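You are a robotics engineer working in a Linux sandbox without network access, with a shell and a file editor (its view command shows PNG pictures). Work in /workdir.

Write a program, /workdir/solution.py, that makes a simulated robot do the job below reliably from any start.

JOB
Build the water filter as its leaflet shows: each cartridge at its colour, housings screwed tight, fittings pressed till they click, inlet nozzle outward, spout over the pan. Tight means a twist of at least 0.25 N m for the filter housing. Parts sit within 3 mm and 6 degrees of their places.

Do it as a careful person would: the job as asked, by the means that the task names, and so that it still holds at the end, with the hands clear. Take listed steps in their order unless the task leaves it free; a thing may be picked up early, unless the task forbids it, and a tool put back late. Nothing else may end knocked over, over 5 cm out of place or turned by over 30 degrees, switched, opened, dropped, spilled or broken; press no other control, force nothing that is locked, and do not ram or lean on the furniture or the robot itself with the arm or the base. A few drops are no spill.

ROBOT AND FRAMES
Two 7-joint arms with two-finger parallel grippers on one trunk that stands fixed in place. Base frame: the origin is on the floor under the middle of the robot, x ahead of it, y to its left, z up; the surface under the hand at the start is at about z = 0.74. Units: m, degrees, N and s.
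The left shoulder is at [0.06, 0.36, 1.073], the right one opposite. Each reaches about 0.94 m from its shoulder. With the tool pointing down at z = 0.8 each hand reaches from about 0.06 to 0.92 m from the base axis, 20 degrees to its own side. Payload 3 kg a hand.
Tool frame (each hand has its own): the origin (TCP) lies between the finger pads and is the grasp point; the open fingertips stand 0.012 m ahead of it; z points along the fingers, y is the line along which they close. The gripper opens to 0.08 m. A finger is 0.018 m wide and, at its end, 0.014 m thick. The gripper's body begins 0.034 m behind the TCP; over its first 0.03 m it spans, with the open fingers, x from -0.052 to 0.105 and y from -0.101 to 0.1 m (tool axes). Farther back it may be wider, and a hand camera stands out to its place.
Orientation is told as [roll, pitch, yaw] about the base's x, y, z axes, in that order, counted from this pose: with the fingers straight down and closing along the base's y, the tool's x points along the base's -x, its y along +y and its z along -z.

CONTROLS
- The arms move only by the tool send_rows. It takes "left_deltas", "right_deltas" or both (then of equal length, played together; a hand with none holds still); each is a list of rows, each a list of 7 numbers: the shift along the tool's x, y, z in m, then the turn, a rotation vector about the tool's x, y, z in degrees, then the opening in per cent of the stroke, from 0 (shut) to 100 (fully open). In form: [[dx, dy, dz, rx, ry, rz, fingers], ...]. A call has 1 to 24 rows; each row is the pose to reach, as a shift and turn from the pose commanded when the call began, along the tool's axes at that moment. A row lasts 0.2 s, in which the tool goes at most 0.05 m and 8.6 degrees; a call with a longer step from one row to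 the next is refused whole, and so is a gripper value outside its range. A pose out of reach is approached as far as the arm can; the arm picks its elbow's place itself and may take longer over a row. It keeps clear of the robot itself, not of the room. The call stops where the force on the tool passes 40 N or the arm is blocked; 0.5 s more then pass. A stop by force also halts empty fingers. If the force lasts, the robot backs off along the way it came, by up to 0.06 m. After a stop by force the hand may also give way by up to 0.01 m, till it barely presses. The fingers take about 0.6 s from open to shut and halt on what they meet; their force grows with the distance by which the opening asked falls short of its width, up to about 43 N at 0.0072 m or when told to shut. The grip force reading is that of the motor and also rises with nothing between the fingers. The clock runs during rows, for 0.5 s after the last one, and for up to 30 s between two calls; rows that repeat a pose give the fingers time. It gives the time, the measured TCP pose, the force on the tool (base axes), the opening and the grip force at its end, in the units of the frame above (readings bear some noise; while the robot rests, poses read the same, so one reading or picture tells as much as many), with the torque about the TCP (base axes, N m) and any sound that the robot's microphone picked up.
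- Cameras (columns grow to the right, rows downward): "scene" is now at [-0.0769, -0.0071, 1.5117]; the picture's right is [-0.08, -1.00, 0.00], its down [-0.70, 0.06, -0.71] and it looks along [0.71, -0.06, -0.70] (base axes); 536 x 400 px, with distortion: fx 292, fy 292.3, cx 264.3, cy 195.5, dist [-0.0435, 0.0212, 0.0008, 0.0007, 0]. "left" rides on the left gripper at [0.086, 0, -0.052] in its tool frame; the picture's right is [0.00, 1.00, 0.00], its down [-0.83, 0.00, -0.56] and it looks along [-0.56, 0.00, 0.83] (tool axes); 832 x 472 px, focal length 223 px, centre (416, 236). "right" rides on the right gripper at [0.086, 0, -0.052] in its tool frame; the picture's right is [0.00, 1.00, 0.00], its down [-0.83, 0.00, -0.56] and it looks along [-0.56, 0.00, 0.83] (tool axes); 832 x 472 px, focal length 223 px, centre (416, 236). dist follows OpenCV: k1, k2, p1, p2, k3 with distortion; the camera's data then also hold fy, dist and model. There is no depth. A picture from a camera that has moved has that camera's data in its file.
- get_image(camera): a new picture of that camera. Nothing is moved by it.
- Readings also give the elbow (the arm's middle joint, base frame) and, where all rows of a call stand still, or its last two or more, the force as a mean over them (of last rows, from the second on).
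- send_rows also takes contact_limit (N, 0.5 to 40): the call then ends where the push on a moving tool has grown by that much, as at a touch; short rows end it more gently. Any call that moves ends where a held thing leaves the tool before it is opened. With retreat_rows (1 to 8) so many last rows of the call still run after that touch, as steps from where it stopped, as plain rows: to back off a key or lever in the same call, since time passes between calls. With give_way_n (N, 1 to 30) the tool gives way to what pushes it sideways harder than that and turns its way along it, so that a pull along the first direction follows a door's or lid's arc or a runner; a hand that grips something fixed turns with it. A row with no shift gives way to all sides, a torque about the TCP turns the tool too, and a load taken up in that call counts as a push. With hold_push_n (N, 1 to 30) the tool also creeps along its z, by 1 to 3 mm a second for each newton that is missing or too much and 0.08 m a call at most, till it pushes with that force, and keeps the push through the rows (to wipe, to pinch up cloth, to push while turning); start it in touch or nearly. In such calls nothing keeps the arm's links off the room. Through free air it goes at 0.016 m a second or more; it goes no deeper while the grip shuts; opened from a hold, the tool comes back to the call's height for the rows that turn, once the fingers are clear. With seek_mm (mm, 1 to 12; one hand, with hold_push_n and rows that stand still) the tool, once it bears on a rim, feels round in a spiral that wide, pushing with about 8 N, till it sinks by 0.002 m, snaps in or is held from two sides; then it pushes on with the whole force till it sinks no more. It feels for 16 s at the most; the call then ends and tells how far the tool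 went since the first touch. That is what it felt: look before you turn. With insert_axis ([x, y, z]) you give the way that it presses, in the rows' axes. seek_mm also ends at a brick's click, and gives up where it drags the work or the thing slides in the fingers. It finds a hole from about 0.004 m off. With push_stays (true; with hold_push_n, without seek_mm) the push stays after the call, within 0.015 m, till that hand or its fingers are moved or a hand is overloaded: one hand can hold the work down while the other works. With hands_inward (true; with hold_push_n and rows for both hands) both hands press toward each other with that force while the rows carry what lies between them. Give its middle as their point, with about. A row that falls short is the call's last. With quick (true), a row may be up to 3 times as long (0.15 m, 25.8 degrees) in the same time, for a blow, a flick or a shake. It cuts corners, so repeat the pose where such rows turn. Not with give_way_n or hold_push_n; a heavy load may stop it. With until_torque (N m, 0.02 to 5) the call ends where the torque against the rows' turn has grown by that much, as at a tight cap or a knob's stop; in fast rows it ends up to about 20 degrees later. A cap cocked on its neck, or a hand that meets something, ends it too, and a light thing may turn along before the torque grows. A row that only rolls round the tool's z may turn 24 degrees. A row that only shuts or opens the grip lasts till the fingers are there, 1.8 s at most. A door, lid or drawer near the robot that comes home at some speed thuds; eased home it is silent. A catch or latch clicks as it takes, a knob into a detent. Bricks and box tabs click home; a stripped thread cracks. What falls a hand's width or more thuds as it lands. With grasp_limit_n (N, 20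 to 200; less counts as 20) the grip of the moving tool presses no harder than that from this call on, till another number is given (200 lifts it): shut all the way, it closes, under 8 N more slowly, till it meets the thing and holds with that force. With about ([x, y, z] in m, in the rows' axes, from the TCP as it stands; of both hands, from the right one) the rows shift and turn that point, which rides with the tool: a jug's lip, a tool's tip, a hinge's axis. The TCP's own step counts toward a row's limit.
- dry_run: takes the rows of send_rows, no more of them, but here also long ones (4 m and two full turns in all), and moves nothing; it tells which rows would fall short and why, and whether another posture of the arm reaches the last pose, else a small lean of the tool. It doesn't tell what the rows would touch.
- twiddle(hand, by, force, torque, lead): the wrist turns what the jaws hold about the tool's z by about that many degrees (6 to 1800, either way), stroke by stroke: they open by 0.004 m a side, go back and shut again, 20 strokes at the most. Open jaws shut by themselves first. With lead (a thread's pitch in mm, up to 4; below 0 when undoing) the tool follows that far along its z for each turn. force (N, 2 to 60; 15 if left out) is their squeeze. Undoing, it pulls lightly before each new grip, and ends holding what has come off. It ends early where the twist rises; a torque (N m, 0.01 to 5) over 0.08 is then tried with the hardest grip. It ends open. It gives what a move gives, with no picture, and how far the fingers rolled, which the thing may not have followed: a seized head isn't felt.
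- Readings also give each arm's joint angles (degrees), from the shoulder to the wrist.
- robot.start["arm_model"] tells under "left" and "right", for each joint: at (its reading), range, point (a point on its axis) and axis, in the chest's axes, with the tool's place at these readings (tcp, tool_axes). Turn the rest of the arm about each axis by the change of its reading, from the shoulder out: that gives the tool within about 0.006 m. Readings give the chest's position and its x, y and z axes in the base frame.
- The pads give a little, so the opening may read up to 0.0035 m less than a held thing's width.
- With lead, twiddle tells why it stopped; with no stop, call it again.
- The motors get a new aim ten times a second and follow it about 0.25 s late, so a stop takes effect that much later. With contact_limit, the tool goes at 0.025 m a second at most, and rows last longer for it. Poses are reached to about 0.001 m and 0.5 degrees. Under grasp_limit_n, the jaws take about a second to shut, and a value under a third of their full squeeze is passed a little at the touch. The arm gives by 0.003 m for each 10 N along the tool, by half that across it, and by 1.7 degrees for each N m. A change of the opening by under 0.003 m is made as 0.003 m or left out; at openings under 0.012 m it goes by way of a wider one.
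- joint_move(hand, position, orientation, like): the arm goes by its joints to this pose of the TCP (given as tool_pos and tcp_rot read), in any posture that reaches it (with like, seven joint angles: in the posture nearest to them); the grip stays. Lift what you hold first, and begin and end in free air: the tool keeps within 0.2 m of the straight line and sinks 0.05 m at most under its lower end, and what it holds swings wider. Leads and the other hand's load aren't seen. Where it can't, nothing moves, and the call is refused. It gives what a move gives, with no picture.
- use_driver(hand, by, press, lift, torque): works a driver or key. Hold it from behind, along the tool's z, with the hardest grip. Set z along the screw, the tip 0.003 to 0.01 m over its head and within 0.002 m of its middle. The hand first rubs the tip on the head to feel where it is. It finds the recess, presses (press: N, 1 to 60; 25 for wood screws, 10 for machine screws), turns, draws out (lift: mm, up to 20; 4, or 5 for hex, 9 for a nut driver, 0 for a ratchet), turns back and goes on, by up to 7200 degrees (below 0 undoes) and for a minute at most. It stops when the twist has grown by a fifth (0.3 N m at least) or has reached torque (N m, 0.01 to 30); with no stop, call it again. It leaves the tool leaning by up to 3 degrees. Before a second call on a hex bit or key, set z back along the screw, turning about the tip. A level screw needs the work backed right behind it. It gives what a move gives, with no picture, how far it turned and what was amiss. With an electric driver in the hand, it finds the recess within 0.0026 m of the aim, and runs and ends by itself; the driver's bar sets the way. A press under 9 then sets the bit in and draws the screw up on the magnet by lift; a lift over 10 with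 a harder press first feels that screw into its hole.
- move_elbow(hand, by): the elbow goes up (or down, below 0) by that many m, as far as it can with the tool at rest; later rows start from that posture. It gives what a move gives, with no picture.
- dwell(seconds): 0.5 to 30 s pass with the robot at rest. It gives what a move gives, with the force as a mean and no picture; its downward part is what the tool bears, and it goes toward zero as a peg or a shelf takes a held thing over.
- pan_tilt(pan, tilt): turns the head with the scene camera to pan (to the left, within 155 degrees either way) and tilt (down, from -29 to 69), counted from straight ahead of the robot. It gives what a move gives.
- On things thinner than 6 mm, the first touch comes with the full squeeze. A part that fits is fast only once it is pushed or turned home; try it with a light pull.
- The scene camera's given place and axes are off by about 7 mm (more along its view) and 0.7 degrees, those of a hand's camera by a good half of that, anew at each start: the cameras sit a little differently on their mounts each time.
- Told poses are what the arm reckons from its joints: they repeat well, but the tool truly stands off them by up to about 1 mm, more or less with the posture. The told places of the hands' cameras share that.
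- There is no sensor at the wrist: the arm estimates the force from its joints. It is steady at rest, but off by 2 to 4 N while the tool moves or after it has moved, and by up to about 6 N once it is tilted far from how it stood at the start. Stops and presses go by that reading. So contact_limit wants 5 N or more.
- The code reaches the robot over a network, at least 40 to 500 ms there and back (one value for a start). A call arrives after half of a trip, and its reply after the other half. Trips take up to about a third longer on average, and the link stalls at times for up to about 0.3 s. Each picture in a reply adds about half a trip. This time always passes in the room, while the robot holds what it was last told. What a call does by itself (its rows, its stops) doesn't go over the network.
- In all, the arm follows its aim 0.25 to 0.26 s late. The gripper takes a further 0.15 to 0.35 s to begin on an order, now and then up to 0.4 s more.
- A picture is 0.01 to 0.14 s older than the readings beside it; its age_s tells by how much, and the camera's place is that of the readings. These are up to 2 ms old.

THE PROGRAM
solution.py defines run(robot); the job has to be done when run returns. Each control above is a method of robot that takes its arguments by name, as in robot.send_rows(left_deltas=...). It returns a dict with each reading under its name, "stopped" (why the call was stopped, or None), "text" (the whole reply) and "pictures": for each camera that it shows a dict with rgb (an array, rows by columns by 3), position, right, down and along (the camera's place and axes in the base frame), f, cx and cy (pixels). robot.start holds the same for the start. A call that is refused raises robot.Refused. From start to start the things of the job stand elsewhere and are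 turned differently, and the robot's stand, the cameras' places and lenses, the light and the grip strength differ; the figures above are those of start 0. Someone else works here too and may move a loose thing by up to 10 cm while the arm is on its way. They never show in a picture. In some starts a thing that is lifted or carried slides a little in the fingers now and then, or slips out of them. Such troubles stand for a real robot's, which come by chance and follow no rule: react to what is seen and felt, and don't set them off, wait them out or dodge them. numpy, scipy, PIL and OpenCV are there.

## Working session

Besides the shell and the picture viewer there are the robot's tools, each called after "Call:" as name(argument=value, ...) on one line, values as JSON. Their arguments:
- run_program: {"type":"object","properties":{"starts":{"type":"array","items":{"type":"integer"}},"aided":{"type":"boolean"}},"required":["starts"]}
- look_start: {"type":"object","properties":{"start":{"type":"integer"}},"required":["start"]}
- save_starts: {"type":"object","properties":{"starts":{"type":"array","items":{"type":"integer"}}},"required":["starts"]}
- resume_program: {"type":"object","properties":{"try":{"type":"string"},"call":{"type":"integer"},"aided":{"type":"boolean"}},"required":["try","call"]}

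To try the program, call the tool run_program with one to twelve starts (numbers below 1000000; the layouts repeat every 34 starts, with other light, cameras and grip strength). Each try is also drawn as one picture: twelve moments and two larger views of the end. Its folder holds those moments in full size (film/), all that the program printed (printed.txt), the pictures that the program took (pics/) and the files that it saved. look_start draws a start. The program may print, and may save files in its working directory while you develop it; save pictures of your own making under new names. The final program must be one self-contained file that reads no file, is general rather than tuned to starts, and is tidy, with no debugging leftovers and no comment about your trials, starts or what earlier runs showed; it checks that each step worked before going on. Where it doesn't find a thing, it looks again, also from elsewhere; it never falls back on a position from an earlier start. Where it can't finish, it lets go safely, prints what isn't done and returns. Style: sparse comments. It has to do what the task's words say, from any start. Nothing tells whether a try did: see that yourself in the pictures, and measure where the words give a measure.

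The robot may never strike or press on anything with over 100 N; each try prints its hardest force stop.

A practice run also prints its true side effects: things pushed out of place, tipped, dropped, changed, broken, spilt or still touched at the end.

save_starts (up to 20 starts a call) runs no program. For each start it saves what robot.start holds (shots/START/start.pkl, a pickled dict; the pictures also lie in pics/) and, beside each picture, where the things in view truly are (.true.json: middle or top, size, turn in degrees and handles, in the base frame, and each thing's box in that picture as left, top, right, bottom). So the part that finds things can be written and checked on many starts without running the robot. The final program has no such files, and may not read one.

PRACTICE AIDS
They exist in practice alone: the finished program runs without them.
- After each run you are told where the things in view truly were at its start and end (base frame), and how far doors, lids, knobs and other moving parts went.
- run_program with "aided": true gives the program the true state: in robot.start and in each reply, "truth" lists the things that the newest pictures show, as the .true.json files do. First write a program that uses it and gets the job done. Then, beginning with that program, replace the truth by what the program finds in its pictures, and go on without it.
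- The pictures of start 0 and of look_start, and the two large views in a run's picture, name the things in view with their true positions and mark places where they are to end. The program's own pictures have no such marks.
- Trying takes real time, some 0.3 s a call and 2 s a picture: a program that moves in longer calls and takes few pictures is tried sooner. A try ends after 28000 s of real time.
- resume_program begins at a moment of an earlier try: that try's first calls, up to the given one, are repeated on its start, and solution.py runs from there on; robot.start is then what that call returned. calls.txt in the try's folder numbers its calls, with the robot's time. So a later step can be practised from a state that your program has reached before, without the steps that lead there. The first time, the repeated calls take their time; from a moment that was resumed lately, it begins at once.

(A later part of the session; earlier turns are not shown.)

```bash
cd /workdir && cat src/a_geom.py src/b_models.py
```

```text
import copy
import itertools

import cv2
import numpy as np
from scipy import ndimage
from scipy.optimize import least_squares
from scipy.spatial.transform import Rotation

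# Geometry. Poses are 4x4 matrices, single or stacked; shapes are written in mm and held in m.

X, Y, Z = np.eye(3)
SAME = np.eye(4)
RANDOM = np.random.default_rng(0)


def norm(v):
    return np.linalg.norm(v, axis=-1)


def unit(v):
    return v / (norm(v)[..., None] + 1e-12)


def frame(R=np.eye(3), p=(0, 0, 0)):
    T = np.tile(SAME, np.broadcast_shapes(np.shape(R)[:-2], np.shape(p)[:-1]) + (1, 1))
    T[..., :3, :3], T[..., :3, 3] = R, p
    return T


def place(T):
    return T[..., :3, 3]


def shift(*p):
    return frame(p=p[0] if len(p) == 1 else p)


def lifted(poses, height):
    return shift(Z * np.asarray(height)[..., None]) @ poses


def spin(vector):
    vector = np.asarray(vector, float)
    return frame(Rotation.from_rotvec(vector.reshape(-1, 3)).as_matrix().reshape(*vector.shape, 3))


def turn(axis, degrees):
    return spin(unit(np.asarray(axis, float)) * np.radians(degrees)[..., None])


def inverse(T):
    R = T[..., :3, :3].swapaxes(-1, -2)
    return frame(R, -(R @ T[..., :3, 3:])[..., 0])


def apply(T, points):
    return np.asarray(points) @ T[..., :3, :3].swapaxes(-1, -2) + (place(T) if T.ndim == 2 else place(T)[..., None, :])


def rotvec(T):
    return Rotation.from_matrix(T[..., :3, :3].reshape(-1, 3, 3)).as_rotvec().reshape(*T.shape[:-2], 3)


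def angle(a, b):
    return np.degrees(np.arccos(np.clip((unit(a) * unit(b)).sum(-1), -1, 1)))


def swing(a, b):
    """The smallest turn that takes direction a to direction b."""
    return turn(np.cross(a, b) + 1e-9 * np.cross(a, [0.6, 0.8, 1e-3]), angle(a, b))


def about(point, T):
    return shift(point) @ T @ shift(-np.asarray(point))


def nudge(T, step):
    """T shifted by step[:3] and turned about its own origin by step[3:], along the outer axes."""
    return shift(step[..., :3]) @ about(place(T), spin(step[..., 3:])) @ T


def between(a, b, share):
    step = np.r_[place(b) - place(a), rotvec(b @ inverse(a))]
    return nudge(a, np.asarray(share)[..., None] * step)


def spread(half, step):
    n = max(1, int(2 * half / step))
    return (np.arange(n) + 0.5) / n * 2 - 1


def circle(radius, step, least=6):
    a = np.linspace(0, 2 * np.pi, max(least, int(2 * np.pi * radius / step)), endpoint=False)
    return np.c_[np.cos(a), np.sin(a), a * 0]


class Solid:
    """A box, or a cylinder along its own z that may be hollow."""

    def __init__(self, pose, half, colour, is_round=False, bore=0.0):
        self.pose, self.half, self.colour, self.is_round, self.bore = pose, np.array(half), colour, is_round, bore

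    def moved(self, T):
        return Solid(T @ self.pose, self.half, self.colour, self.is_round, self.bore)

    def local(self, points):
        return (points - place(self.pose)) @ self.pose[:3, :3]

    def corners(self):
        return apply(self.pose, self.half * list(itertools.product((-1, 1), repeat=3)))

    def distance(self, points):
        x, y, z = np.moveaxis(self.local(points), -1, 0)
        if self.is_round:
            radius = np.sqrt(x * x + y * y)
            x, y = np.maximum(radius - self.half[0], (self.bore or -1) - radius), -1
        else:
            x, y = abs(x) - self.half[0], abs(y) - self.half[1]
        z = abs(z) - self.half[2]
        outside = np.sqrt(np.maximum(x, 0) ** 2 + np.maximum(y, 0) ** 2 + np.maximum(z, 0) ** 2)
        return outside + np.minimum(np.maximum(np.maximum(x, y), z), 0)

    def cast(self, eye, rays, shrink=0.0):
        """The multiple of each ray at which it first meets the solid, or infinity."""
        o = np.moveaxis(self.local(eye), -1, 0)
        d = np.moveaxis(rays @ self.pose[:3, :3], -1, 0) + 1e-12
        half, enter, leave = self.half - shrink, -np.inf, np.inf
        for k in (2,) if self.is_round else (0, 1, 2):
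            middle, span = -o[k] / d[k], half[k] / abs(d[k])
            enter, leave = np.maximum(enter, middle - span), np.minimum(leave, middle + span)
        if self.is_round:
            square = d[0] ** 2 + d[1] ** 2
            middle = -(o[0] * d[0] + o[1] * d[1]) / square
            miss = o[0] ** 2 + o[1] ** 2 - middle ** 2 * square
            span = np.sqrt(np.maximum(half[0] ** 2 - miss, 0) / square)
            enter, leave = np.maximum(enter, middle - span), np.minimum(leave, middle + span)
            if self.bore:
                span = np.sqrt(np.maximum((self.bore + shrink) ** 2 - miss, 0) / square)
                enter = np.where(abs(enter - middle) < span, middle + span, enter)
        return np.where((enter < leave) & (enter > 0), enter, np.inf)

    def outline(self, eye, step):
        """Points and directions along the edges and the silhouette, hidden ones too."""
        points, along = [], []
        if self.is_round:
            for radius, end in itertools.product(filter(None, (self.half[0], self.bore)), (-1, 1)):
                ring = circle(radius, step, 12)
                points.append(ring * radius + Z * end * self.half[2])
                along.append(np.cross(Z, ring))
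            o, t = self.local(eye), spread(self.half[2], step)
            for side in (-1, 1):
                a = np.arctan2(o[1], o[0]) + side * np.arccos(min(1, self.half[0] / (np.hypot(o[0], o[1]) + 1e-9)))
                points.append(np.c_[t * 0 + np.cos(a), t * 0 + np.sin(a), t] * self.half)
                along.append(np.tile(Z, (len(t), 1)))
        else:
            for k, u, v in itertools.product(range(3), (-1, 1), (-1, 1)):
                t = spread(self.half[k], step)
                points.append(np.roll(np.c_[t, t * 0 + u, t * 0 + v], k, 1) * self.half)
                along.append(np.tile(np.eye(3)[k], (len(t), 1)))
        return apply(self.pose, np.vstack(points)), np.vstack(along) @ self.pose[:3, :3].T

    def patches(self, step):
        """Middles of small pieces of the surface, and their outward areas."""
        points, areas, (a, _, h) = [], [], self.half
        if self.is_round:
            heights = spread(h, step) * h
            for (radius, side), z in itertools.product(((a, 1), (self.bore, -1))[:1 + bool(self.bore)], heights):
                ring = circle(radius, step)
                points.append(ring * radius + Z * z)
                areas.append(ring * side * 4 * np.pi * radius * h / len(ring) / len(heights))
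            radii = (a + self.bore) / 2 + spread((a - self.bore) / 2, step) * (a - self.bore) / 2
            for radius, end in itertools.product(radii, (-1, 1)):
                ring = circle(radius, step, 3)
                points.append(ring * radius + Z * end * h)
                areas.append(ring * 0 + Z * end * 2 * np.pi * radius * (a - self.bore) / len(ring) / len(radii))
        else:
            for k, end in itertools.product(range(3), (-1, 1)):
                _, b, c = np.roll(self.half, -k)
                face = np.roll(list(itertools.product([end], spread(b, step), spread(c, step))), k, 1)
                points.append(face * self.half)
                areas.append(face * 0 + np.eye(3)[k] * end * 4 * b * c / len(face))
        return apply(self.pose, np.vstack(points)), np.vstack(areas) @ self.pose[:3, :3].T


def rod(a, b, diameter, colour='', bore=0.0):
    a, b = np.array(a) / 1e3, np.array(b) / 1e3
    half = diameter / 2e3, diameter / 2e3, norm(b - a) / 2
    return Solid(shift((a + b) / 2) @ swing(Z, unit(b - a)), half, colour, True, bore / 2e3)


def post(z0, z1, diameter, colour='', bore=0.0, at=(0, 0)):
    return rod((*at, z0), (*at, z1), diameter, colour, bore)


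def block(xs, ys, zs, colour=''):
    bounds = np.array([xs, ys, zs]) / 1e3
    return Solid(shift(bounds.mean(1)), abs(bounds[:, 1] - bounds[:, 0]) / 2, colour)


def moved(T, solids):
    return [solid.moved(T) for solid in solids]


def distance(solids, points):
    return np.min([solid.distance(points) for solid in solids], 0)


def cast(solids, eye, rays, shrink=0.0):
    return np.min([solid.cast(eye, rays, shrink) for solid in solids], 0)


class Cloud:
    """Points all over some solids, in small groups, for testing many poses against obstacles at once."""

    def __init__(self, solids, step):
        points = np.vstack([p for s in solids for p in (s.patches(step)[0], s.outline(X, step)[0])])
        self.points = points[distance(solids, points) > -1e-4]
        groups = [self.points]
        while len(groups[0]) > 24:
            groups = [half for g in groups for half in np.array_split(g[g[:, np.ptp(g, axis=0).argmax()].argsort()], 2)]
        self.groups = np.array([np.resize(g, groups[0].shape) for g in groups])
        self.middles = self.groups.mean(1)
        self.radii = norm(self.groups - self.middles[:, None]).max(1)

    def clearance(self, poses, obstacles, cap=0.02):
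        """The least distance to the obstacles at each pose; it is exact up to cap, unless they overlap by far."""
        poses = poses.reshape(-1, 4, 4)
        least, size = np.full(len(poses), cap), norm(self.points).max()
        for solid in obstacles:
            near = np.flatnonzero((solid.distance(place(poses)) < size + least) & (least > min(cap, 0) - 0.002))
            if len(near):
                n, g = np.nonzero(solid.distance(apply(poses[near], self.middles)) < self.radii + least[near, None])
                np.minimum.at(least, near[n], solid.distance(apply(poses[near[n]], self.groups[g])).min(1))
        return least


# The things. Places are in the frame of the filter's base: origin under its middle, z from the floor.

TABLE = 0.740
BOSSES = [(40, 125), (40, 40), (40, -45)]
RING_STANDS = [(-45, 340), (-45, 250), (50, -365)]


def tray(x, y, wall, zs, colour, at=(0, 0)):
    sides = [block((s * (x - wall), s * x), (-y, y), zs, colour) for s in (-1, 1)]
    sides += [block((wall - x, x - wall), (s * (y - wall), s * y), zs, colour) for s in (-1, 1)]
    return moved(shift(at[0] / 1e3, at[1] / 1e3, 0), sides)


SOCKETS = [post(780, 793, 18.5, 'grey', 12, (-50, 150)),
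           *[post(780, 791.3, 16.5, 'grey', 8.6, (-50, y)) for y in (110, 74, 44, 8, -24)],
           post(780, 791.4, 21.6, 'grey', 12.5, (-50, -66)), post(780, 797, 18.4, 'grey', 8.8, (45, -135)),
           *tray(34, 32, 3, (780, 784.4), 'grey', (-40, -135))]
MOUNTS = [solid for at in BOSSES for solid in (post(780, 791.7, 42.4, 'white', at=at), post(791.7, 808, 12.7, 'white', at=at))]
LABELS = [block((-5.75, 5.75), (y - 27.5, y + 27.5), (779.9, 780.3), colour)
          for (_, y), colour in zip(BOSSES, ('white', 'black', 'orange'))]
SLAB = [block((-81, 81), (-176, 176), (749, 779), 'any'), block((-79, 79), (-174, 174), (770, 780), 'pale')]
BOARD = [block((-90, 180), (-421, 421), (700, 749), 'board'),
         *[post(749, 760.5, 21, 'board', 8, (143, y)) for y in (128, 92, 48, 12, -45)],
         post(749, 761.2, 25, 'board', 12, (143, -110)), post(749, 767, 18, 'board', 8, (155, -185)),
         *[solid for (x, y), d, w in [(at, 42.6, 28) for at in RING_STANDS] + [((135, -330), 18, 18)]
           for solid in (post(749, 760, d, 'board', at=(x, y)), block((x - 5, x + 5), (y - w, y + w), (749, 758), 'board'))]]
ROOM = [block((-500, 500), (-660, 640), (600, 740), 'table'),
        block((0, 30), (-900, 900), (0, 310), 'any').moved(shift(0.239, 0, TABLE) @ turn(Y, 30)),
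        block((-600, 600), (635, 800), (0, 2000), 'any'),
        block((-74, 169), (-660, -441), (740, 820), 'any'), block((-107, 202), (-660, -474), (740, 840), 'any'),
        *[post(740, 820, 66, 'any', at=(x, -474)) for x in (-74, 169)]]
FIXED = ROOM + BOARD + SLAB + SOCKETS + MOUNTS + LABELS


def fingers(gap):
    g = gap * 500
    return [block((-x, x), (s * (g + y0), s * (g + y1)), zs, 'any') for s in (-1, 1) for x, y0, y1, zs in
            ((9, 0, 14, (-7, 12)), (10, 4, 19, (-14, -7)), (10.5, 5, 23, (-22, -14)), (10.5, 5, 26.5, (-40, -22)))]


def pads(gap):
    return [block((-9, 9), (s * gap * 500, s * (gap * 500 + 9)), (-5.2, 8.9), 'black') for s in (-1, 1)]


PALM = [block((-19, 19), (-99, 99), (-55, -41), 'any'), block((-23, 23), (-102, 102), (-112, -50), 'any'),
        block((-14, 14), (-93, 93), (-42, -34), 'any'), block((-31, 31), (-60, 60), (-112, -62), 'any'),
        block((-52, 0), (-19, 19), (-82, -46), 'any'),
        block((-10, 10), (-16, 16), (-26, -3.5), 'any').moved(shift(0.086, 0, -0.052) @ turn(Y, -34.3)),
        rod((28, 0, -95), (90, 0, -70), 24, 'any'), post(-170, -110, 92, 'any'),
        *[rod((0, 0, -138), (40, y, -138), 50, 'any') for y in (-95, 95)]]


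def sphere_points(n):
    k = np.arange(n) + 0.5
    z, a = 1 - 2 * k / n, k * np.pi * (3 - 5 ** 0.5)
    return np.c_[np.sqrt(1 - z * z) * np.cos(a), np.sqrt(1 - z * z) * np.sin(a), z]


DIRECTIONS = sphere_points(160)


class Kind:
    """What a part looks like and how it can be held. It is written upright on z = 0 and kept about its middle.

    turns is how many places round z look alike (0: all); with ends, it is the same upside down; it lies on a side that faces flat.
    A grip is two ends of the line that the pads press on, the width there, and the closing axis (None: any across z).
    tips are grips that only do for carrying it somewhere.
    key is the colour that gives it away, upright how much likelier it stands than not, homes the stands made for it.
    """

    def __init__(self, name, solids, grips=(), key='', turns=0, ends=False, flat=X, upright=0.0, homes=(), tips=()):
        self.name, self.key, self.turns, self.ends, self.flat, self.upright = name, key, turns, ends, flat, upright
        heights = np.vstack([s.outline(X, 1)[0] for s in solids])[:, 2]
        self.middle = (heights.min() + heights.max()) / 2
        self.solids = moved(shift(0, 0, -self.middle), solids)
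        self.grips, self.tips = ([(np.array(line) / 1e3 - Z * self.middle, width / 1e3, axis) for line, width, axis in g] for g in (grips, tips))
        self.homes = [self.standing(*home) for home in homes]
        self.seen = [s for s in self.solids if s.colour != 'clear']
        step = np.sqrt(sum(norm(s.patches(0.01)[1]).sum() for s in self.seen) / 300)
        pieces = [(*s.patches(step), s.colour) for s in self.seen]
        points, areas = np.vstack([p for p, _, _ in pieces]), np.vstack([a for _, a, _ in pieces])
        outer = distance(self.seen, points + unit(areas) * 3e-4) > 0
        self.points, self.areas = points[outer].astype(np.float32), areas[outer].astype(np.float32)
        self.colours = np.concatenate([[c] * len(p) for p, _, c in pieces])[outer]
        lifted = self.points + unit(self.areas) * 3e-4
        self.open_to = np.isinf(cast(self.seen, lifted, DIRECTIONS[:, None]))
        self.cloud = Cloud(self.solids, max(0.003, step))
        self.radius = norm(self.cloud.points).max()

    def standing(self, x, y, z, yaw=0):
        return shift(x / 1e3, y / 1e3, z / 1e3 + self.middle) @ turn(Z, yaw)

    def levelled(self, pose):
        """The nearest pose in which the part could stand or lie on a level top."""
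        up = pose[2, :3]
        sides = [self.flat, -self.flat] if self.turns else [unit(up * (1, 1, 0))]
        return pose @ swing(max([Z, -Z, *sides], key=lambda side: side @ up), up)

    def alike(self, pose):
        """Poses in which the part looks the same."""
        poses = pose @ turn(Z, np.arange(0, 360, 360 / (self.turns or 12)))
        return np.vstack([poses, poses @ turn(X, 180)]) if self.ends else poses

    def nearest(self, pose, other):
        """The pose that looks like the first and is turned least from the other."""
        pose = min(self.alike(pose), key=lambda T: norm(rotvec(T @ inverse(other))))
        return pose if self.turns else frame((swing(other[:3, 2], pose[:3, 2]) @ other)[:3, :3], place(pose))


def girth(z0, z1, width, axis=None):
    return ((0, 0, z0), (0, 0, z1)), width, axis


def endwise(height, y=0):
    return ((0, y - 2.5, height / 2), (0, y + 2.5, height / 2)), height, Z


def cartridge(name, body, caps):
    return Kind(name + ' cartridge', [post(0, 4, 32.6, caps, 14.5), post(4, 91, 32, body, 14.5), post(91, 95, 32.6, caps, 14.5)],
                [girth(4, 91, 32)], body, ends=True)


ARCH = [(0, 0, 32), (0, 0, 115), (-3.5, 0, 128), (-13, 0, 139), (-26, 0, 143.7), (-62, 0, 145), (-74, 0, 142),
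        (-83, 0, 132.5), (-85.8, 0, 121), (-85.9, 0, 104)]
SPOUT = Kind('spout', [post(0, 9, 8, 'metal'), post(9, 32, 19, 'metal'), *[rod(a, b, 9.5, 'metal') for a, b in zip(ARCH, ARCH[1:])]],
             [girth(34, 115, 9.5, Y), girth(34, 115, 9.5, X), (((0, 0, 110), (-4, 0, 130)), 9.5, Y)],
             'metal', turns=1, flat=Y, homes=[(155, -185, 758, 15)])
LINK = Kind('link tube', [*[post(*sizes, 'white', at=(0, y)) for y in (-18, 18) for sizes in ((0, 9, 8), (9, 29, 15.2), (29, 30.8, 11))],
                          rod((0, -18, 22.8), (0, 18, 22.8), 10.2, 'blue')],
            [girth(9, 29, 51.2, Y), (((0, -9, 22.8), (0, 9, 22.8)), 10.2, X), *[(((0, y, 9), (0, y, 29)), 15.2, X) for y in (-18, 18)]],
            'blue', turns=2, tips=[endwise(30.8, -18), endwise(30.8, 18)])
SIEVE = Kind('inlet sieve', [post(0, 26, 11, 'red')], [girth(0, 26, 11)], 'red', ends=True, tips=[endwise(26)])
VALVE = Kind('tap valve', [post(0, 10.3, 12, 'brass'), post(10.3, 21.7, 17.6, 'brass'), post(21.7, 32, 7.5, 'brass')],
             [girth(10.3, 21.7, 17.6)], 'brass', tips=[endwise(32)])
STOPPER = Kind('flush stopper', [post(0, 9, 8, 'black'), post(9, 24.7, 15.6, 'black')], [girth(9, 24.7, 15.6)], 'black',
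               tips=[endwise(24.7)])
ELBOW = Kind('inlet elbow', [post(0, 28, 27, 'white', 20), post(28, 37.5, 27, 'white'), post(37.5, 40, 22.5, 'white'),
                             rod((0, 10, 32), (0, 27, 32), 13, 'white'), rod((0, 27, 32), (0, 30.7, 32), 11, 'red')],
             [girth(0, 37.5, 27), (((0, 8.6, 27), (0, 8.6, 37)), 44.2, Y)], 'white', turns=1, tips=[endwise(40)])
COLLAR = Kind('spout collar', [post(0, 5.5, 33, 'metal', 19.6), post(5.5, 9, 28, 'metal', 19.6)], [girth(0, 5.5, 33)],
              'metal', upright=0.15, homes=[(135, -330, 758)])
PAN = Kind('drip pan', [block((-27.4, 27.4), (-25.3, 25.3), (0, 2.5), 'black'), *tray(29.7, 27.6, 2.3, (0, 18), 'black')],
           [girth(0, 18, 56, Y), girth(0, 18, 60, X)], 'black', turns=2, upright=0.15)
KNOB = Kind('tap knob', [post(0, 11, 29.5, 'blue', 8), post(11, 15, 29.5, 'blue'), post(15, 17, 26.5, 'blue')],
            [girth(0, 15, 29.5)], 'blue', upright=0.15)
RING = Kind('sealing ring', [post(0, 4, 54, 'black', 44)], [((way * 23.6, way * 23.6 + Z * 4), 7.2, way) for way in circle(1, 1, 24)],
            'black', ends=True, homes=[(x, y, 758) for x, y in RING_STANDS])
GRID = Kind('drip grid', [*[block((x - 2, x + 2), (-24, 24), (10, 12.5), 'metal') for x in range(-24, 25, 8)],
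                          *[block((-26, 26), (s * 20, s * 23.5), (0, 10), 'metal') for s in (-1, 1)],
                          block((-10, 10), (-1.25, 1.25), (12.5, 24.5), 'metal')],
            [girth(12.5, 24.5, 2.5, Y), girth(0, 12.5, 48, Y)], 'metal', turns=2, upright=0.1)
CARTRIDGES = [cartridge('sediment', 'white', 'blue'), cartridge('carbon', 'black', 'white'), cartridge('mineral', 'orange', 'white')]
HOUSING = Kind('filter housing', [post(0, 14, 55.3, 'blue', 46), post(14, 104.4, 51, 'clear', 46),
                                  post(104.4, 118, 55.3, 'blue'), post(118, 121, 51, 'blue')],
               [girth(104.4, 118, 55.3), girth(22, 103, 51)], 'blue')
```

```bash
cd /workdir && cat src/c_vision.py
```

```text
# Seeing. Colours are told by warmth, greenness and brightness, as logarithms: their means, then their spreads.

TINTS = {'table': (0.5, -0.02, 4.2, 0.14, 0.025, 0.4), 'board': (0.54, 0.06, 4.7, 0.09, 0.025, 0.45),
         'pale': (-0.01, 0, 5.1, 0.035, 0.015, 0.3), 'grey': (-0.03, 0, 4.3, 0.05, 0.02, 0.4),
         'white': (0.12, 0, 5.0, 0.08, 0.02, 0.35), 'black': (0.15, 0.003, 3.55, 0.19, 0.03, 0.32),
         'blue': (-0.72, 0.08, 4.3, 0.2, 0.05, 0.5), 'red': (1.25, -0.37, 4.0, 0.22, 0.07, 0.5),
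         'orange': (1.1, -0.02, 4.3, 0.16, 0.05, 0.45), 'brass': (1.45, 0.36, 4.1, 0.3, 0.07, 0.7),
         'shade': (0.3, 0.015, 4.6, 0.08, 0.02, 0.3), 'metal': (0.1, 0, 4.8, 0.13, 0.03, 0.55), 'clear': (-0.08, 0.02, 4.2, 0.2, 0.04, 0.5)}
COLOUR = {name: k for k, name in enumerate([*TINTS, 'any'])}


def likelihood(tints, colour):
    warm, green, bright, *spreads = TINTS[colour]
    across = tints[..., 1] - tints[..., 0] * (green / warm)
    misses = (tints[..., 0] - warm, across, tints[..., 2] - bright)
    return (1 + sum((miss / s) ** 2 for miss, s in zip(misses, spreads)) / 5) ** -4 / float(np.prod(spreads))


def sample(image, pixels):
    flat = pixels.reshape(len(pixels), -1, 2).astype(np.float32)
    return cv2.remap(image, flat, None, cv2.INTER_LINEAR, borderMode=cv2.BORDER_REPLICATE).reshape(*pixels.shape[:-1], 3)


class View:
    """A picture of a hand camera."""

    def __init__(self, arm, picture):
        self.arm, self.rgb, self.tool, self.gap = arm, picture['rgb'], arm.told, arm.gap
        self.lens = np.array([[picture['f'], 0, picture['cx'] - 0.5], [0, picture['f'], picture['cy'] - 0.5], [0, 0, 1]])
        self.size = np.array(self.rgb.shape[1::-1])

    @property
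    def pose(self):
        return self.arm.anchor @ self.tool @ self.arm.mount

    def pixels(self, points):
        """Where points in the camera's own frame show."""
        return (points @ self.lens.T)[..., :2] / np.maximum(points[..., 2:], 1e-3)

    def project(self, points):
        return self.pixels(apply(inverse(self.pose), points))

    def hand(self):
        return moved(self.arm.anchor @ self.tool, fingers(self.gap) + PALM[:2])

    def bounds(self, corners):
        """The pixel bounds of a box, as (left, top), (right, bottom)."""
        q = apply(inverse(self.pose), corners)
        front, back = q[q[:, 2] > 0.005], q[q[:, 2] <= 0.005]
        if not len(front):
            return np.zeros((2, 2), int)
        cut = front[:, None] + (back - front[:, None]) * (front[:, None, 2:] - 0.005) / (front[:, None, 2:] - back[:, 2:])
        pixels = self.pixels(np.vstack([front, cut.reshape(-1, 3)]))
        return np.clip([pixels.min(0), pixels.max(0) + 2], 0, self.size).astype(int)

    def render(self, solids, lo, hi):
        """Depth and colour of the solids between two pixels."""
        pose = self.pose
        grid = np.dstack(np.broadcast_arrays(np.arange(lo[0], hi[0]), np.arange(lo[1], hi[1])[:, None], 1))
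        rays = grid @ (pose[:3, :3] @ np.linalg.inv(self.lens)).T
        depth, colour = np.full(grid.shape[:2], 9.0), np.full(grid.shape[:2], COLOUR['any'])
        for solid in solids:
            a, b = np.clip(self.bounds(solid.corners()), lo, hi) - lo
            if (b > a).all():
                area = np.s_[a[1]:b[1], a[0]:b[0]]
                hit = solid.cast(place(pose), rays[area])
                colour[area][hit < depth[area]] = COLOUR[solid.colour]
                depth[area] = np.minimum(depth[area], hit)
        return depth, colour


class Window:
    """Part of a view, set against what is known to be there."""

    def __init__(self, view, known, centre=None, radius=0.0):
        self.view, self.pose = view, view.pose
        self.lo, self.hi = np.zeros(2, int), view.size
        if centre is not None:
            self.lo, self.hi = view.bounds(Solid(shift(centre), [radius] * 3, '').corners())
        self.empty = (self.hi - self.lo < 4).any()
        if self.empty:
            return
        self.smooth = cv2.GaussianBlur(view.rgb[self.lo[1]:self.hi[1], self.lo[0]:self.hi[0]].astype(np.float32), (0, 0), 0.7)
        self.depth, self.behind = view.render(known + view.hand(), self.lo, self.hi)
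        self.free = ndimage.minimum_filter(self.depth, 3) + 0.003
        self.free[[0, -1]] = self.free[:, [0, -1]] = 0
        self.maps = {}

    def tints(self):
        r, g, b = np.moveaxis(np.log(self.smooth * self.view.arm.balance.astype(np.float32) + 6), -1, 0)
        return np.dstack([r - b, g - (r + b) / 2, (r + g + b) / 3])

    def evidence(self, colour):
        """From -1 to 1: how much better the colour explains each pixel than the known things do."""
        if not self.maps:
            tints = self.tints()
            each = np.array([likelihood(tints, name) for name in TINTS])
            each = np.concatenate([each, 3 * each.mean(0)[None]])
            known = ndimage.maximum_filter(np.take_along_axis(each, self.behind[None], 0)[0], 1)
            self.maps = {'tints': tints, 'known': known + 0.03 * each[-1]}
        if colour not in self.maps:
            chance = likelihood(self.maps['tints'], colour)
            if colour in ('white', 'metal'):
                chance += 0.4 * likelihood(self.maps['tints'], 'shade')
            self.maps[colour] = np.clip(np.log(chance / self.maps['known']) / 1.5, {'metal': -0.4, 'white': -0.7}.get(colour, -1), 1)
        return self.maps[colour]

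    def index(self, pixels):
        inside = np.clip(pixels - self.lo + 0.5, 0, self.hi - self.lo - 1).astype(np.int32)
        return inside[..., 1] * self.depth.shape[1] + inside[..., 0]

    def shows(self, points):
        q = apply(inverse(self.pose), points)
        return (q[..., 2] > 0.02) & (q[..., 2] < self.free.take(self.index(self.view.pixels(q))))

    def agreement(self, kind, poses):
        """For each pose of a part: the evidence summed over its pixels, and how many pixels those are."""
        relative = (inverse(self.pose) @ poses).astype(np.float32)
        eye = place(inverse(relative)).astype(np.float32)
        q = apply(relative, kind.points)
        index = self.index(self.view.pixels(q))
        area = np.maximum(eye @ kind.areas.T - (kind.areas * kind.points).sum(1), 0) * self.view.lens[0, 0] ** 2
        area *= kind.open_to[(eye @ DIRECTIONS.T).argmax(1)] * (q[..., 2] > 0.02) * (q[..., 2] < self.free.take(index))
        area /= np.maximum(q[..., 2], 0.02) ** 3
        total = sum((self.evidence(c).take(index[:, kind.colours == c]) * area[:, kind.colours == c]).sum(1)
                    for c in np.unique(kind.colours))
        return total, area.sum(1)

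    def edges(self, solids, relative, reach):
        """Visible outline points of the solids, their normals in the picture, and the offset and strength of the edge there."""
        eye = place(inverse(relative))
        step = max(0.001, norm(eye - np.mean([place(s.pose) for s in solids], 0)) / 110)
        points, along = (np.vstack(x) for x in zip(*[s.outline(eye, step) for s in solids]))
        keep = self.shows(apply(self.pose @ relative, points))
        points, along = points[keep], along[keep]
        keep = (cast(solids, eye, points - eye, 1e-4) > 0.999) & (distance(solids, points) > -1e-4)
        beside = np.cross(unit(points - eye), along) * 4e-4
        left, right = (cast(solids, eye, points + s * beside - eye) for s in (-1, 1))
        keep &= np.abs(np.minimum(left, 9) + np.minimum(right, 9) - 2) * norm(points - eye) > 2e-4
        points, along = points[keep], along[keep]
        if not len(points):
            return points, np.zeros((0, 2)), np.zeros(0), np.zeros(0)
        pixels = self.view.pixels(apply(relative, points))
        tangent = unit(self.view.pixels(apply(relative, points + along * 1e-4)) - pixels)
        normal = tangent[:, ::-1] * (-1, 1)
        steps = np.arange(-reach - 0.75, reach + 0.8, 0.25)
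        line = (pixels - self.lo)[:, None] + normal[:, None] * steps[:, None]
        profile = sum(sample(self.smooth, line + tangent[:, None] * t) for t in (-1, 0, 1)) / 3
        slope = norm(profile[:, 4:] - profile[:, :-4])
        peaks = slope[:, 1:-1] * (slope[:, 1:-1] >= np.maximum(slope[:, 2:], slope[:, :-2]))
        k, rows = (peaks * np.exp(-(steps[3:-3] / reach) ** 2 / 2)).argmax(1), np.arange(len(points))
        a, b, c = (slope[rows, k + i] for i in range(3))
        offset = steps[k + 3] + np.clip((c - a) / (8 * (2 * b - a - c) + 1e-6), -0.2, 0.2)
        contrast = peaks[rows, k] / np.clip(profile.mean((1, 2)) / 110, 0.5, 1)
        return points, normal, offset, np.clip((contrast - 3) / 15, 0, 1)


def align(pairs, relative, spread, reaches):
    """The numbers x, of about that spread, that lay outlines on edges, and the share of each outline that has an edge.

    Each pair is a window and some solids; relative(x) gives their poses in the cameras' frames.
    """
    x, spread = np.zeros(len(spread)), np.array(spread)
    for reach in reaches:
        poses = relative(x * spread)
        slopes = np.array([relative((x + 1e-3 * e) * spread) - poses for e in np.eye(len(x))]) / 1e-3
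        rows = []
        for k, (window, solids) in enumerate(pairs):
            points, normal, offset, strength = window.edges(solids, poses[k], reach)
            q, dq = apply(poses[k], points), apply(slopes[:, k], points)
            flow = (dq[..., :2] - dq[..., 2:] * q[:, :2] / q[:, 2:]) / q[:, 2:] * window.view.lens[0, 0]
            rows.append(((flow * normal).sum(2).T, offset, strength))
        J, offset, strength = (np.concatenate(column) for column in zip(*rows))
        step = np.zeros(len(x))
        for _ in range(6):
            weight = 0.4 * strength / (1 + ((offset - J @ step) * 3 / reach) ** 2)
            step = np.linalg.solve(J.T @ (J * weight[:, None]) + np.eye(len(x)), J.T @ (weight * offset) - x)
        x += step
    return x * spread, np.minimum(2 * strength, 1) * np.exp(-((offset - J @ step) / 0.8) ** 2)


def orientations(n):
    """Random turns: mostly as a part stands or lies, some quite free."""
    tilt = RANDOM.choice([0, 90, 180], n, p=[0.35, 0.6, 0.05]) + RANDOM.normal(0, 1, n) * RANDOM.choice([1, 12, 45], n)
    roll = RANDOM.choice([0, 90, 180, 270], n) + RANDOM.normal(0, 1, n) * RANDOM.choice([1, 15], n)
    return turn(Z, RANDOM.uniform(0, 360, n)) @ turn(Y, tilt) @ turn(Z, roll)


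def mismatch(kind, a, b):
    """How far apart two poses of a part are: in m, and in degrees of a turn that shows."""
    R = (inverse(a) @ b)[..., :3, :3]
    tilt = angle(R[..., 2], Z)
    if kind.ends:
        tilt = np.minimum(tilt, 180 - tilt)
    twist = angle(R[..., 0], X) if kind.turns else 0
    return norm(place(a) - place(b)), np.maximum(tilt, np.minimum(twist, 180 - twist) if kind.turns == 2 else twist)


class Sighting:
    """A pose of a part, with how well its colours fill its shape and what share of its outline lies on edges."""

    def __init__(self, search, pose, matches):
        total, self.seen = search.agreement(pose[None])[:, 0]
        self.pose, self.merit, self.matches, self.lead = pose, search.merit(pose[None])[0], matches, 1
        self.fill, self.edges = total / (self.seen + 0.05), matches.sum() / (len(matches) + 5)
        self.quality = (self.edges + min(self.fill, 0.4) / 4) * (self.merit > -0.15) * (self.seen > 0.3 * len(search.windows))


class Search:
    """Looks for one kind of part near one place, in several views."""

    def __init__(self, kind, views, known, centre, reach, loose=True):
        self.kind, radius = kind, reach + kind.radius
        windows = [w for w in (Window(view, known, centre, radius) for view in views) if not w.empty]
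        shares = np.array([w.shows(centre + DIRECTIONS[::4] * kind.radius * 0.6).mean() for w in windows])
        scales = np.array([w.view.lens[0, 0] / max(0.06, apply(inverse(w.pose), centre)[2]) for w in windows])
        chosen = [k for k in np.argsort(-shares * scales)[:7] if shares[k] > 0.1]
        self.windows, self.sizes = [windows[k] for k in chosen], norm(kind.areas).sum() / 4 * scales[chosen] ** 2
        self.supports = [s for s in known if s.distance(centre) < radius] + ROOM[:1] if loose else []
        self.probes = kind.cloud.points[::len(kind.cloud.points) // 80 + 1]

    def agreement(self, poses):
        return sum(np.array(w.agreement(self.kind, poses)) / size for w, size in zip(self.windows, self.sizes))

    def merit(self, poses):
        merit = self.agreement(poses)[0] / len(self.windows)
        if self.supports:
            gap = distance(self.supports, apply(poses, self.probes)).min(1)
            merit -= 40 * np.maximum(abs(gap - 0.0005) - 0.002, 0)
        return merit

    def climb(self, poses, size, doubt=lambda poses: 0):
        """Better poses by trial and error, the best first."""
        merit = self.merit(poses) - doubt(poses)
        for keep, scale in ((48, 1), (32, 0.7), (20, 0.5), (12, 0.4), (8, 0.3), (6, 0.2), (6, 0.12), (6, 0.08)):
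            best = np.argsort(-merit)[:keep]
            poses, merit = poses[best], merit[best]
            n = max(10, min(60, 300 // len(best)))
            parents = np.repeat(poses, n, 0)
            steps = RANDOM.normal(0, size * scale, (len(parents), 6)) * (RANDOM.random((len(parents), 6)) < 0.55)
            pivots = apply(parents, self.kind.points[RANDOM.integers(len(self.kind.points), size=(len(parents), 1))])[:, 0]
            trials = shift(steps[:, :3]) @ about(pivots, spin(steps[:, 3:] * 1.5 / self.kind.radius)) @ parents
            merits = (self.merit(trials) - doubt(trials)).reshape(-1, n)
            best, better = merits.argmax(1) + np.arange(len(poses)) * n, merits.max(1) > merit
            poses[better], merit[better] = trials[best[better]], merits.max(1)[better]
        return poses[np.argsort(-merit)]

    def refine(self, pose, spread=(0.003,) * 3 + (0.15,) * 3, axes=SAME, reaches=(3, 2.5, 2, 1.5, 1.5)):
        """Fit the outline; the spread of the pose counts along the given axes. Each view may be a little off."""
        cameras = inverse(np.array([w.pose for w in self.windows]))
        posed = lambda x: nudge(pose, (x[:6].reshape(2, 3) @ axes[:3, :3].T).ravel())
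        play = [0.0004 if len(cameras) > 1 else 1e-6] * 3 * len(cameras)
        x, matches = align([(w, self.kind.seen) for w in self.windows],
                           lambda x: cameras @ shift(x[6:].reshape(-1, 3)) @ posed(x), [*spread, *play], reaches)
        return Sighting(self, posed(x), matches)

    def rivals(self, pose):
        """The same part in the same place, but the other way round."""
        flips = [turn(axis, 180) for axis in (X, Y, Z)[:3 if self.kind.turns == 1 else 2 if self.kind.turns else 1]]
        flips = flips * (not self.kind.ends) + [turn(Z, 90)] * (self.kind.turns == 2)
        return [pose @ flip for flip in flips]

    def settled(self, pose):
        """The nearest pose in which the part stands or lies flat on what is under it."""
        pose = self.kind.levelled(pose)
        drop = cast(self.supports, apply(pose, self.probes) + Z * 0.01, -Z).min() - 0.01
        return shift(0, 0, -np.clip(drop, -0.01, 0.01)) @ pose

    def rested(self, found):
        """The fit with the part set down on its stand or on what is under it, if that looks about as good."""
        flat = self.kind.levelled(found.pose)
        askew = mismatch(self.kind, flat, found.pose)[1]
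        alone = sum(s.distance(apply(found.pose, self.probes)).min() < 0.003 for s in self.supports) < 2
        for pose, level in [(flat, True)] * int(askew < 20) + [(found.pose, False)]:
            drop = cast(self.supports, apply(pose, self.kind.cloud.points) + Z * 0.004, -Z).min() - 0.004
            for home in self.kind.homes:
                if level and norm(place(pose) - place(home)) < 0.02 * (self.kind.turns or 0.25):
                    drop = pose[2, 3] - home[2, 3]
            if abs(drop) < 0.0035:
                other = self.refine(lifted(pose, -drop), (0.003, 0.003, 2e-5, *[3e-4 if level else 0.02] * 2, 0.1), reaches=(2.5, 2, 1.5))
                if other.edges > found.edges - (0.2 if alone else 0.12 if askew < 5 or not level else 0.03):
                    return other
        return found

    def scores(self, found, given=()):
        most = max(len(f.matches) for f in found) + 5
        return [f.merit + 1.5 * (f.matches - 0.3).sum() / most + self.kind.upright * (f.pose[2, 2] > 0.7) +
                0.08 * any(mismatch(self.kind, pose, f.pose)[1] < 25 for pose in given) for f in found]

    def best(self, starts, given=()):
        """The best fit from the given poses and from many rough ones, with its lead over any other way of lying."""
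        if not self.windows:
            return None
        picks = list(given)
        for pose in self.climb(starts, min(0.006, self.kind.radius / 4)) if len(starts) else ():
            if all(np.any(np.array(mismatch(self.kind, pose, other)) > (0.003, 15)) for other in picks):
                picks.append(pose)
        found = [self.refine(pose) for pose in picks[:len(given) + 3]]
        leader = lambda: found[np.argmax(self.scores(found, given))]
        if leader().edges < 0.22:
            return leader()
        found.append(self.refine(self.settled(leader().pose)))
        for rival in self.rivals(leader().pose):
            found += [self.refine(pose) for pose in (rival, self.climb(rival[None], 0.003)[0])]
        if leader().edges < 0.5:
            found.append(self.refine(self.climb(leader().pose @ spin(RANDOM.normal(0, 0.3, (300, 3))), 0.003)[0]))
        for step in (X, -X, Y, -Y) if leader().edges < 0.65 else ():
            found.append(self.refine(self.settled(leader().pose @ shift(step * min(0.003, self.kind.radius / 10)))))
        best, scores = leader(), self.scores(found, given)
        others = [score for score, f in zip(scores, found) if mismatch(self.kind, best.pose, f.pose)[1] > 30]
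        best.lead = max(scores) - max(others + [max(scores) - 1])
        return best

    def around(self, seed):
        """Rough poses that put some point of the key colour at the seed."""
        points = self.kind.points[self.kind.colours == self.kind.key]
        n = 1500 if self.kind.radius < 0.03 else 3000
        points = points[RANDOM.integers(len(points), size=(n, 2))].mean(1)
        return shift(seed + RANDOM.normal(0, 0.002, (n, 3))) @ orientations(n) @ shift(-points)


def hot_spots(windows, colour, grid, count):
    """Places on a grid where most views show an unexplained colour."""
    total, seen = np.zeros((2, *grid.shape[:3]), np.float32)
    for window in windows:
        q = apply(inverse(window.pose).astype(np.float32), grid)
        index = window.index(window.view.pixels(q))
        shown = (q[..., 2] > 0.02) & (q[..., 2] < window.free.take(index))
        total += shown * window.evidence(colour).take(index)
        seen += shown
    heat = ndimage.gaussian_filter(np.maximum(total / (seen + 1) - 0.2, 0), 1)
    peaks = (heat == ndimage.maximum_filter(heat, 7)) & (heat > 0.015)
    return grid[peaks][np.argsort(-heat[peaks])[:count]]


def lattice(xs, ys, zs, step):
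    axes = [np.arange(lo, hi + 1e-6, step) for lo, hi in (xs, ys, zs)]
    return np.stack(np.meshgrid(*axes, indexing='ij'), -1).astype(np.float32)


def find_base(views):
    """Where the filter's base stands, roughly, by matching its plan with the views laid flat; and how well it matches."""
    ground = lattice((0.25, 1.05), (-0.6, 0.6), (0.782, 0.782), 0.002)[:, :, 0]
    total, count = 0, 1e-3
    for view in views:
        window, points = Window(view, []), apply(view.arm.anchor, ground)
        shown = window.shows(points)[..., None]
        total, count = total + shown * sample(window.tints(), view.project(points)), count + shown
    flat = (np.where(count > 0.5, total / count, TINTS['table'][:3]) * (1, 1, 0.4)).astype(np.float32)
    solids, found = BOARD[:1] + SLAB[1:] + SOCKETS + MOUNTS + LABELS, []
    above = lattice((-0.09, 0.09), (-0.2, 0.2), (1, 1), 0.002)[:, :, 0]
    for yaw in range(-20, 21, 2):
        top = np.argmin([s.moved(turn(Z, yaw)).cast(above, -Z) for s in solids], 0)
        plan = np.array([TINTS[s.colour][:3] for s in solids])[top] * (1, 1, 0.4)
        _, match, _, (column, row) = cv2.minMaxLoc(cv2.matchTemplate(flat, plan.astype(np.float32), cv2.TM_CCOEFF_NORMED))
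        found.append((shift(*(ground[row, column] - above[0, 0])[:2], 0) @ turn(Z, yaw), match))
    return max(found, key=lambda f: f[1])


def calibrate(arm, views):
    """Set the camera's mount, its colour balance and the arm's anchor from views of the finger pads and of the base.

    It gives the share of their outlines that lie on edges.
    """
    still = copy.copy(views[0])
    still.hand, still.rgb = list, np.mean([view.rgb for view in views], 0)
    grip = Kind('pads', pads(still.gap))
    rest = still.tool @ shift(0, 0, grip.middle)
    found = arm.anchor @ rest
    still.rgb *= 34 / np.percentile(Window(still, [], place(found), grip.radius).smooth, 1, axis=(0, 1))
    search = Search(grip, [still], [], place(found), 0.02, loose=False)
    for size in (0.005, 0.002, 0.0007):
        trials = found @ shift(RANDOM.normal(0, size, (1500, 3)))
        found = trials[search.merit(trials).argmax()]
    mount = arm.mount = shift(0, 0, grip.middle) @ inverse(found) @ still.pose

    base = find_base(views)[0]
    arm.anchor = inverse(base)
    pairs = [(Window(still, []), grip.solids)] * 4 + [(Window(v, SLAB + MOUNTS), SOCKETS + LABELS) for v in views]
    tools = inverse(np.array([window.view.tool for window, _ in pairs]))
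    mounted = lambda x: shift(x[:3]) @ spin(x[3:6]) @ mount
    stood = lambda x: base @ shift(x[6:9]) @ spin(Z * x[9])
    things = lambda x: np.array([rest] * 4 + [stood(x) @ shift(play) for play in x[10:].reshape(-1, 3)])
    spread = [0.002] * 3 + [0.012] * 3 + [0.005] * 3 + [0.02] + [0.0002] * 3 * len(views)
    x, edges = align(pairs, lambda x: inverse(mounted(x)) @ tools @ things(x), spread, (6, 5, 4, 3, 3, 2, 2, 1.5, 1.5))
    arm.mount, arm.anchor = mounted(x), inverse(stood(x))

    bare = lattice((-0.035, -0.012), (-0.07, 0.15), (0.785, 0.785), 0.005).reshape(-1, 3)
    pale = np.vstack([sample(w.smooth, w.view.project(bare))[w.shows(bare)] for w, _ in pairs[4:]])
    arm.balance = 1 / np.median(pale / pale.mean(1, keepdims=True), 0)
    return edges.mean()
```

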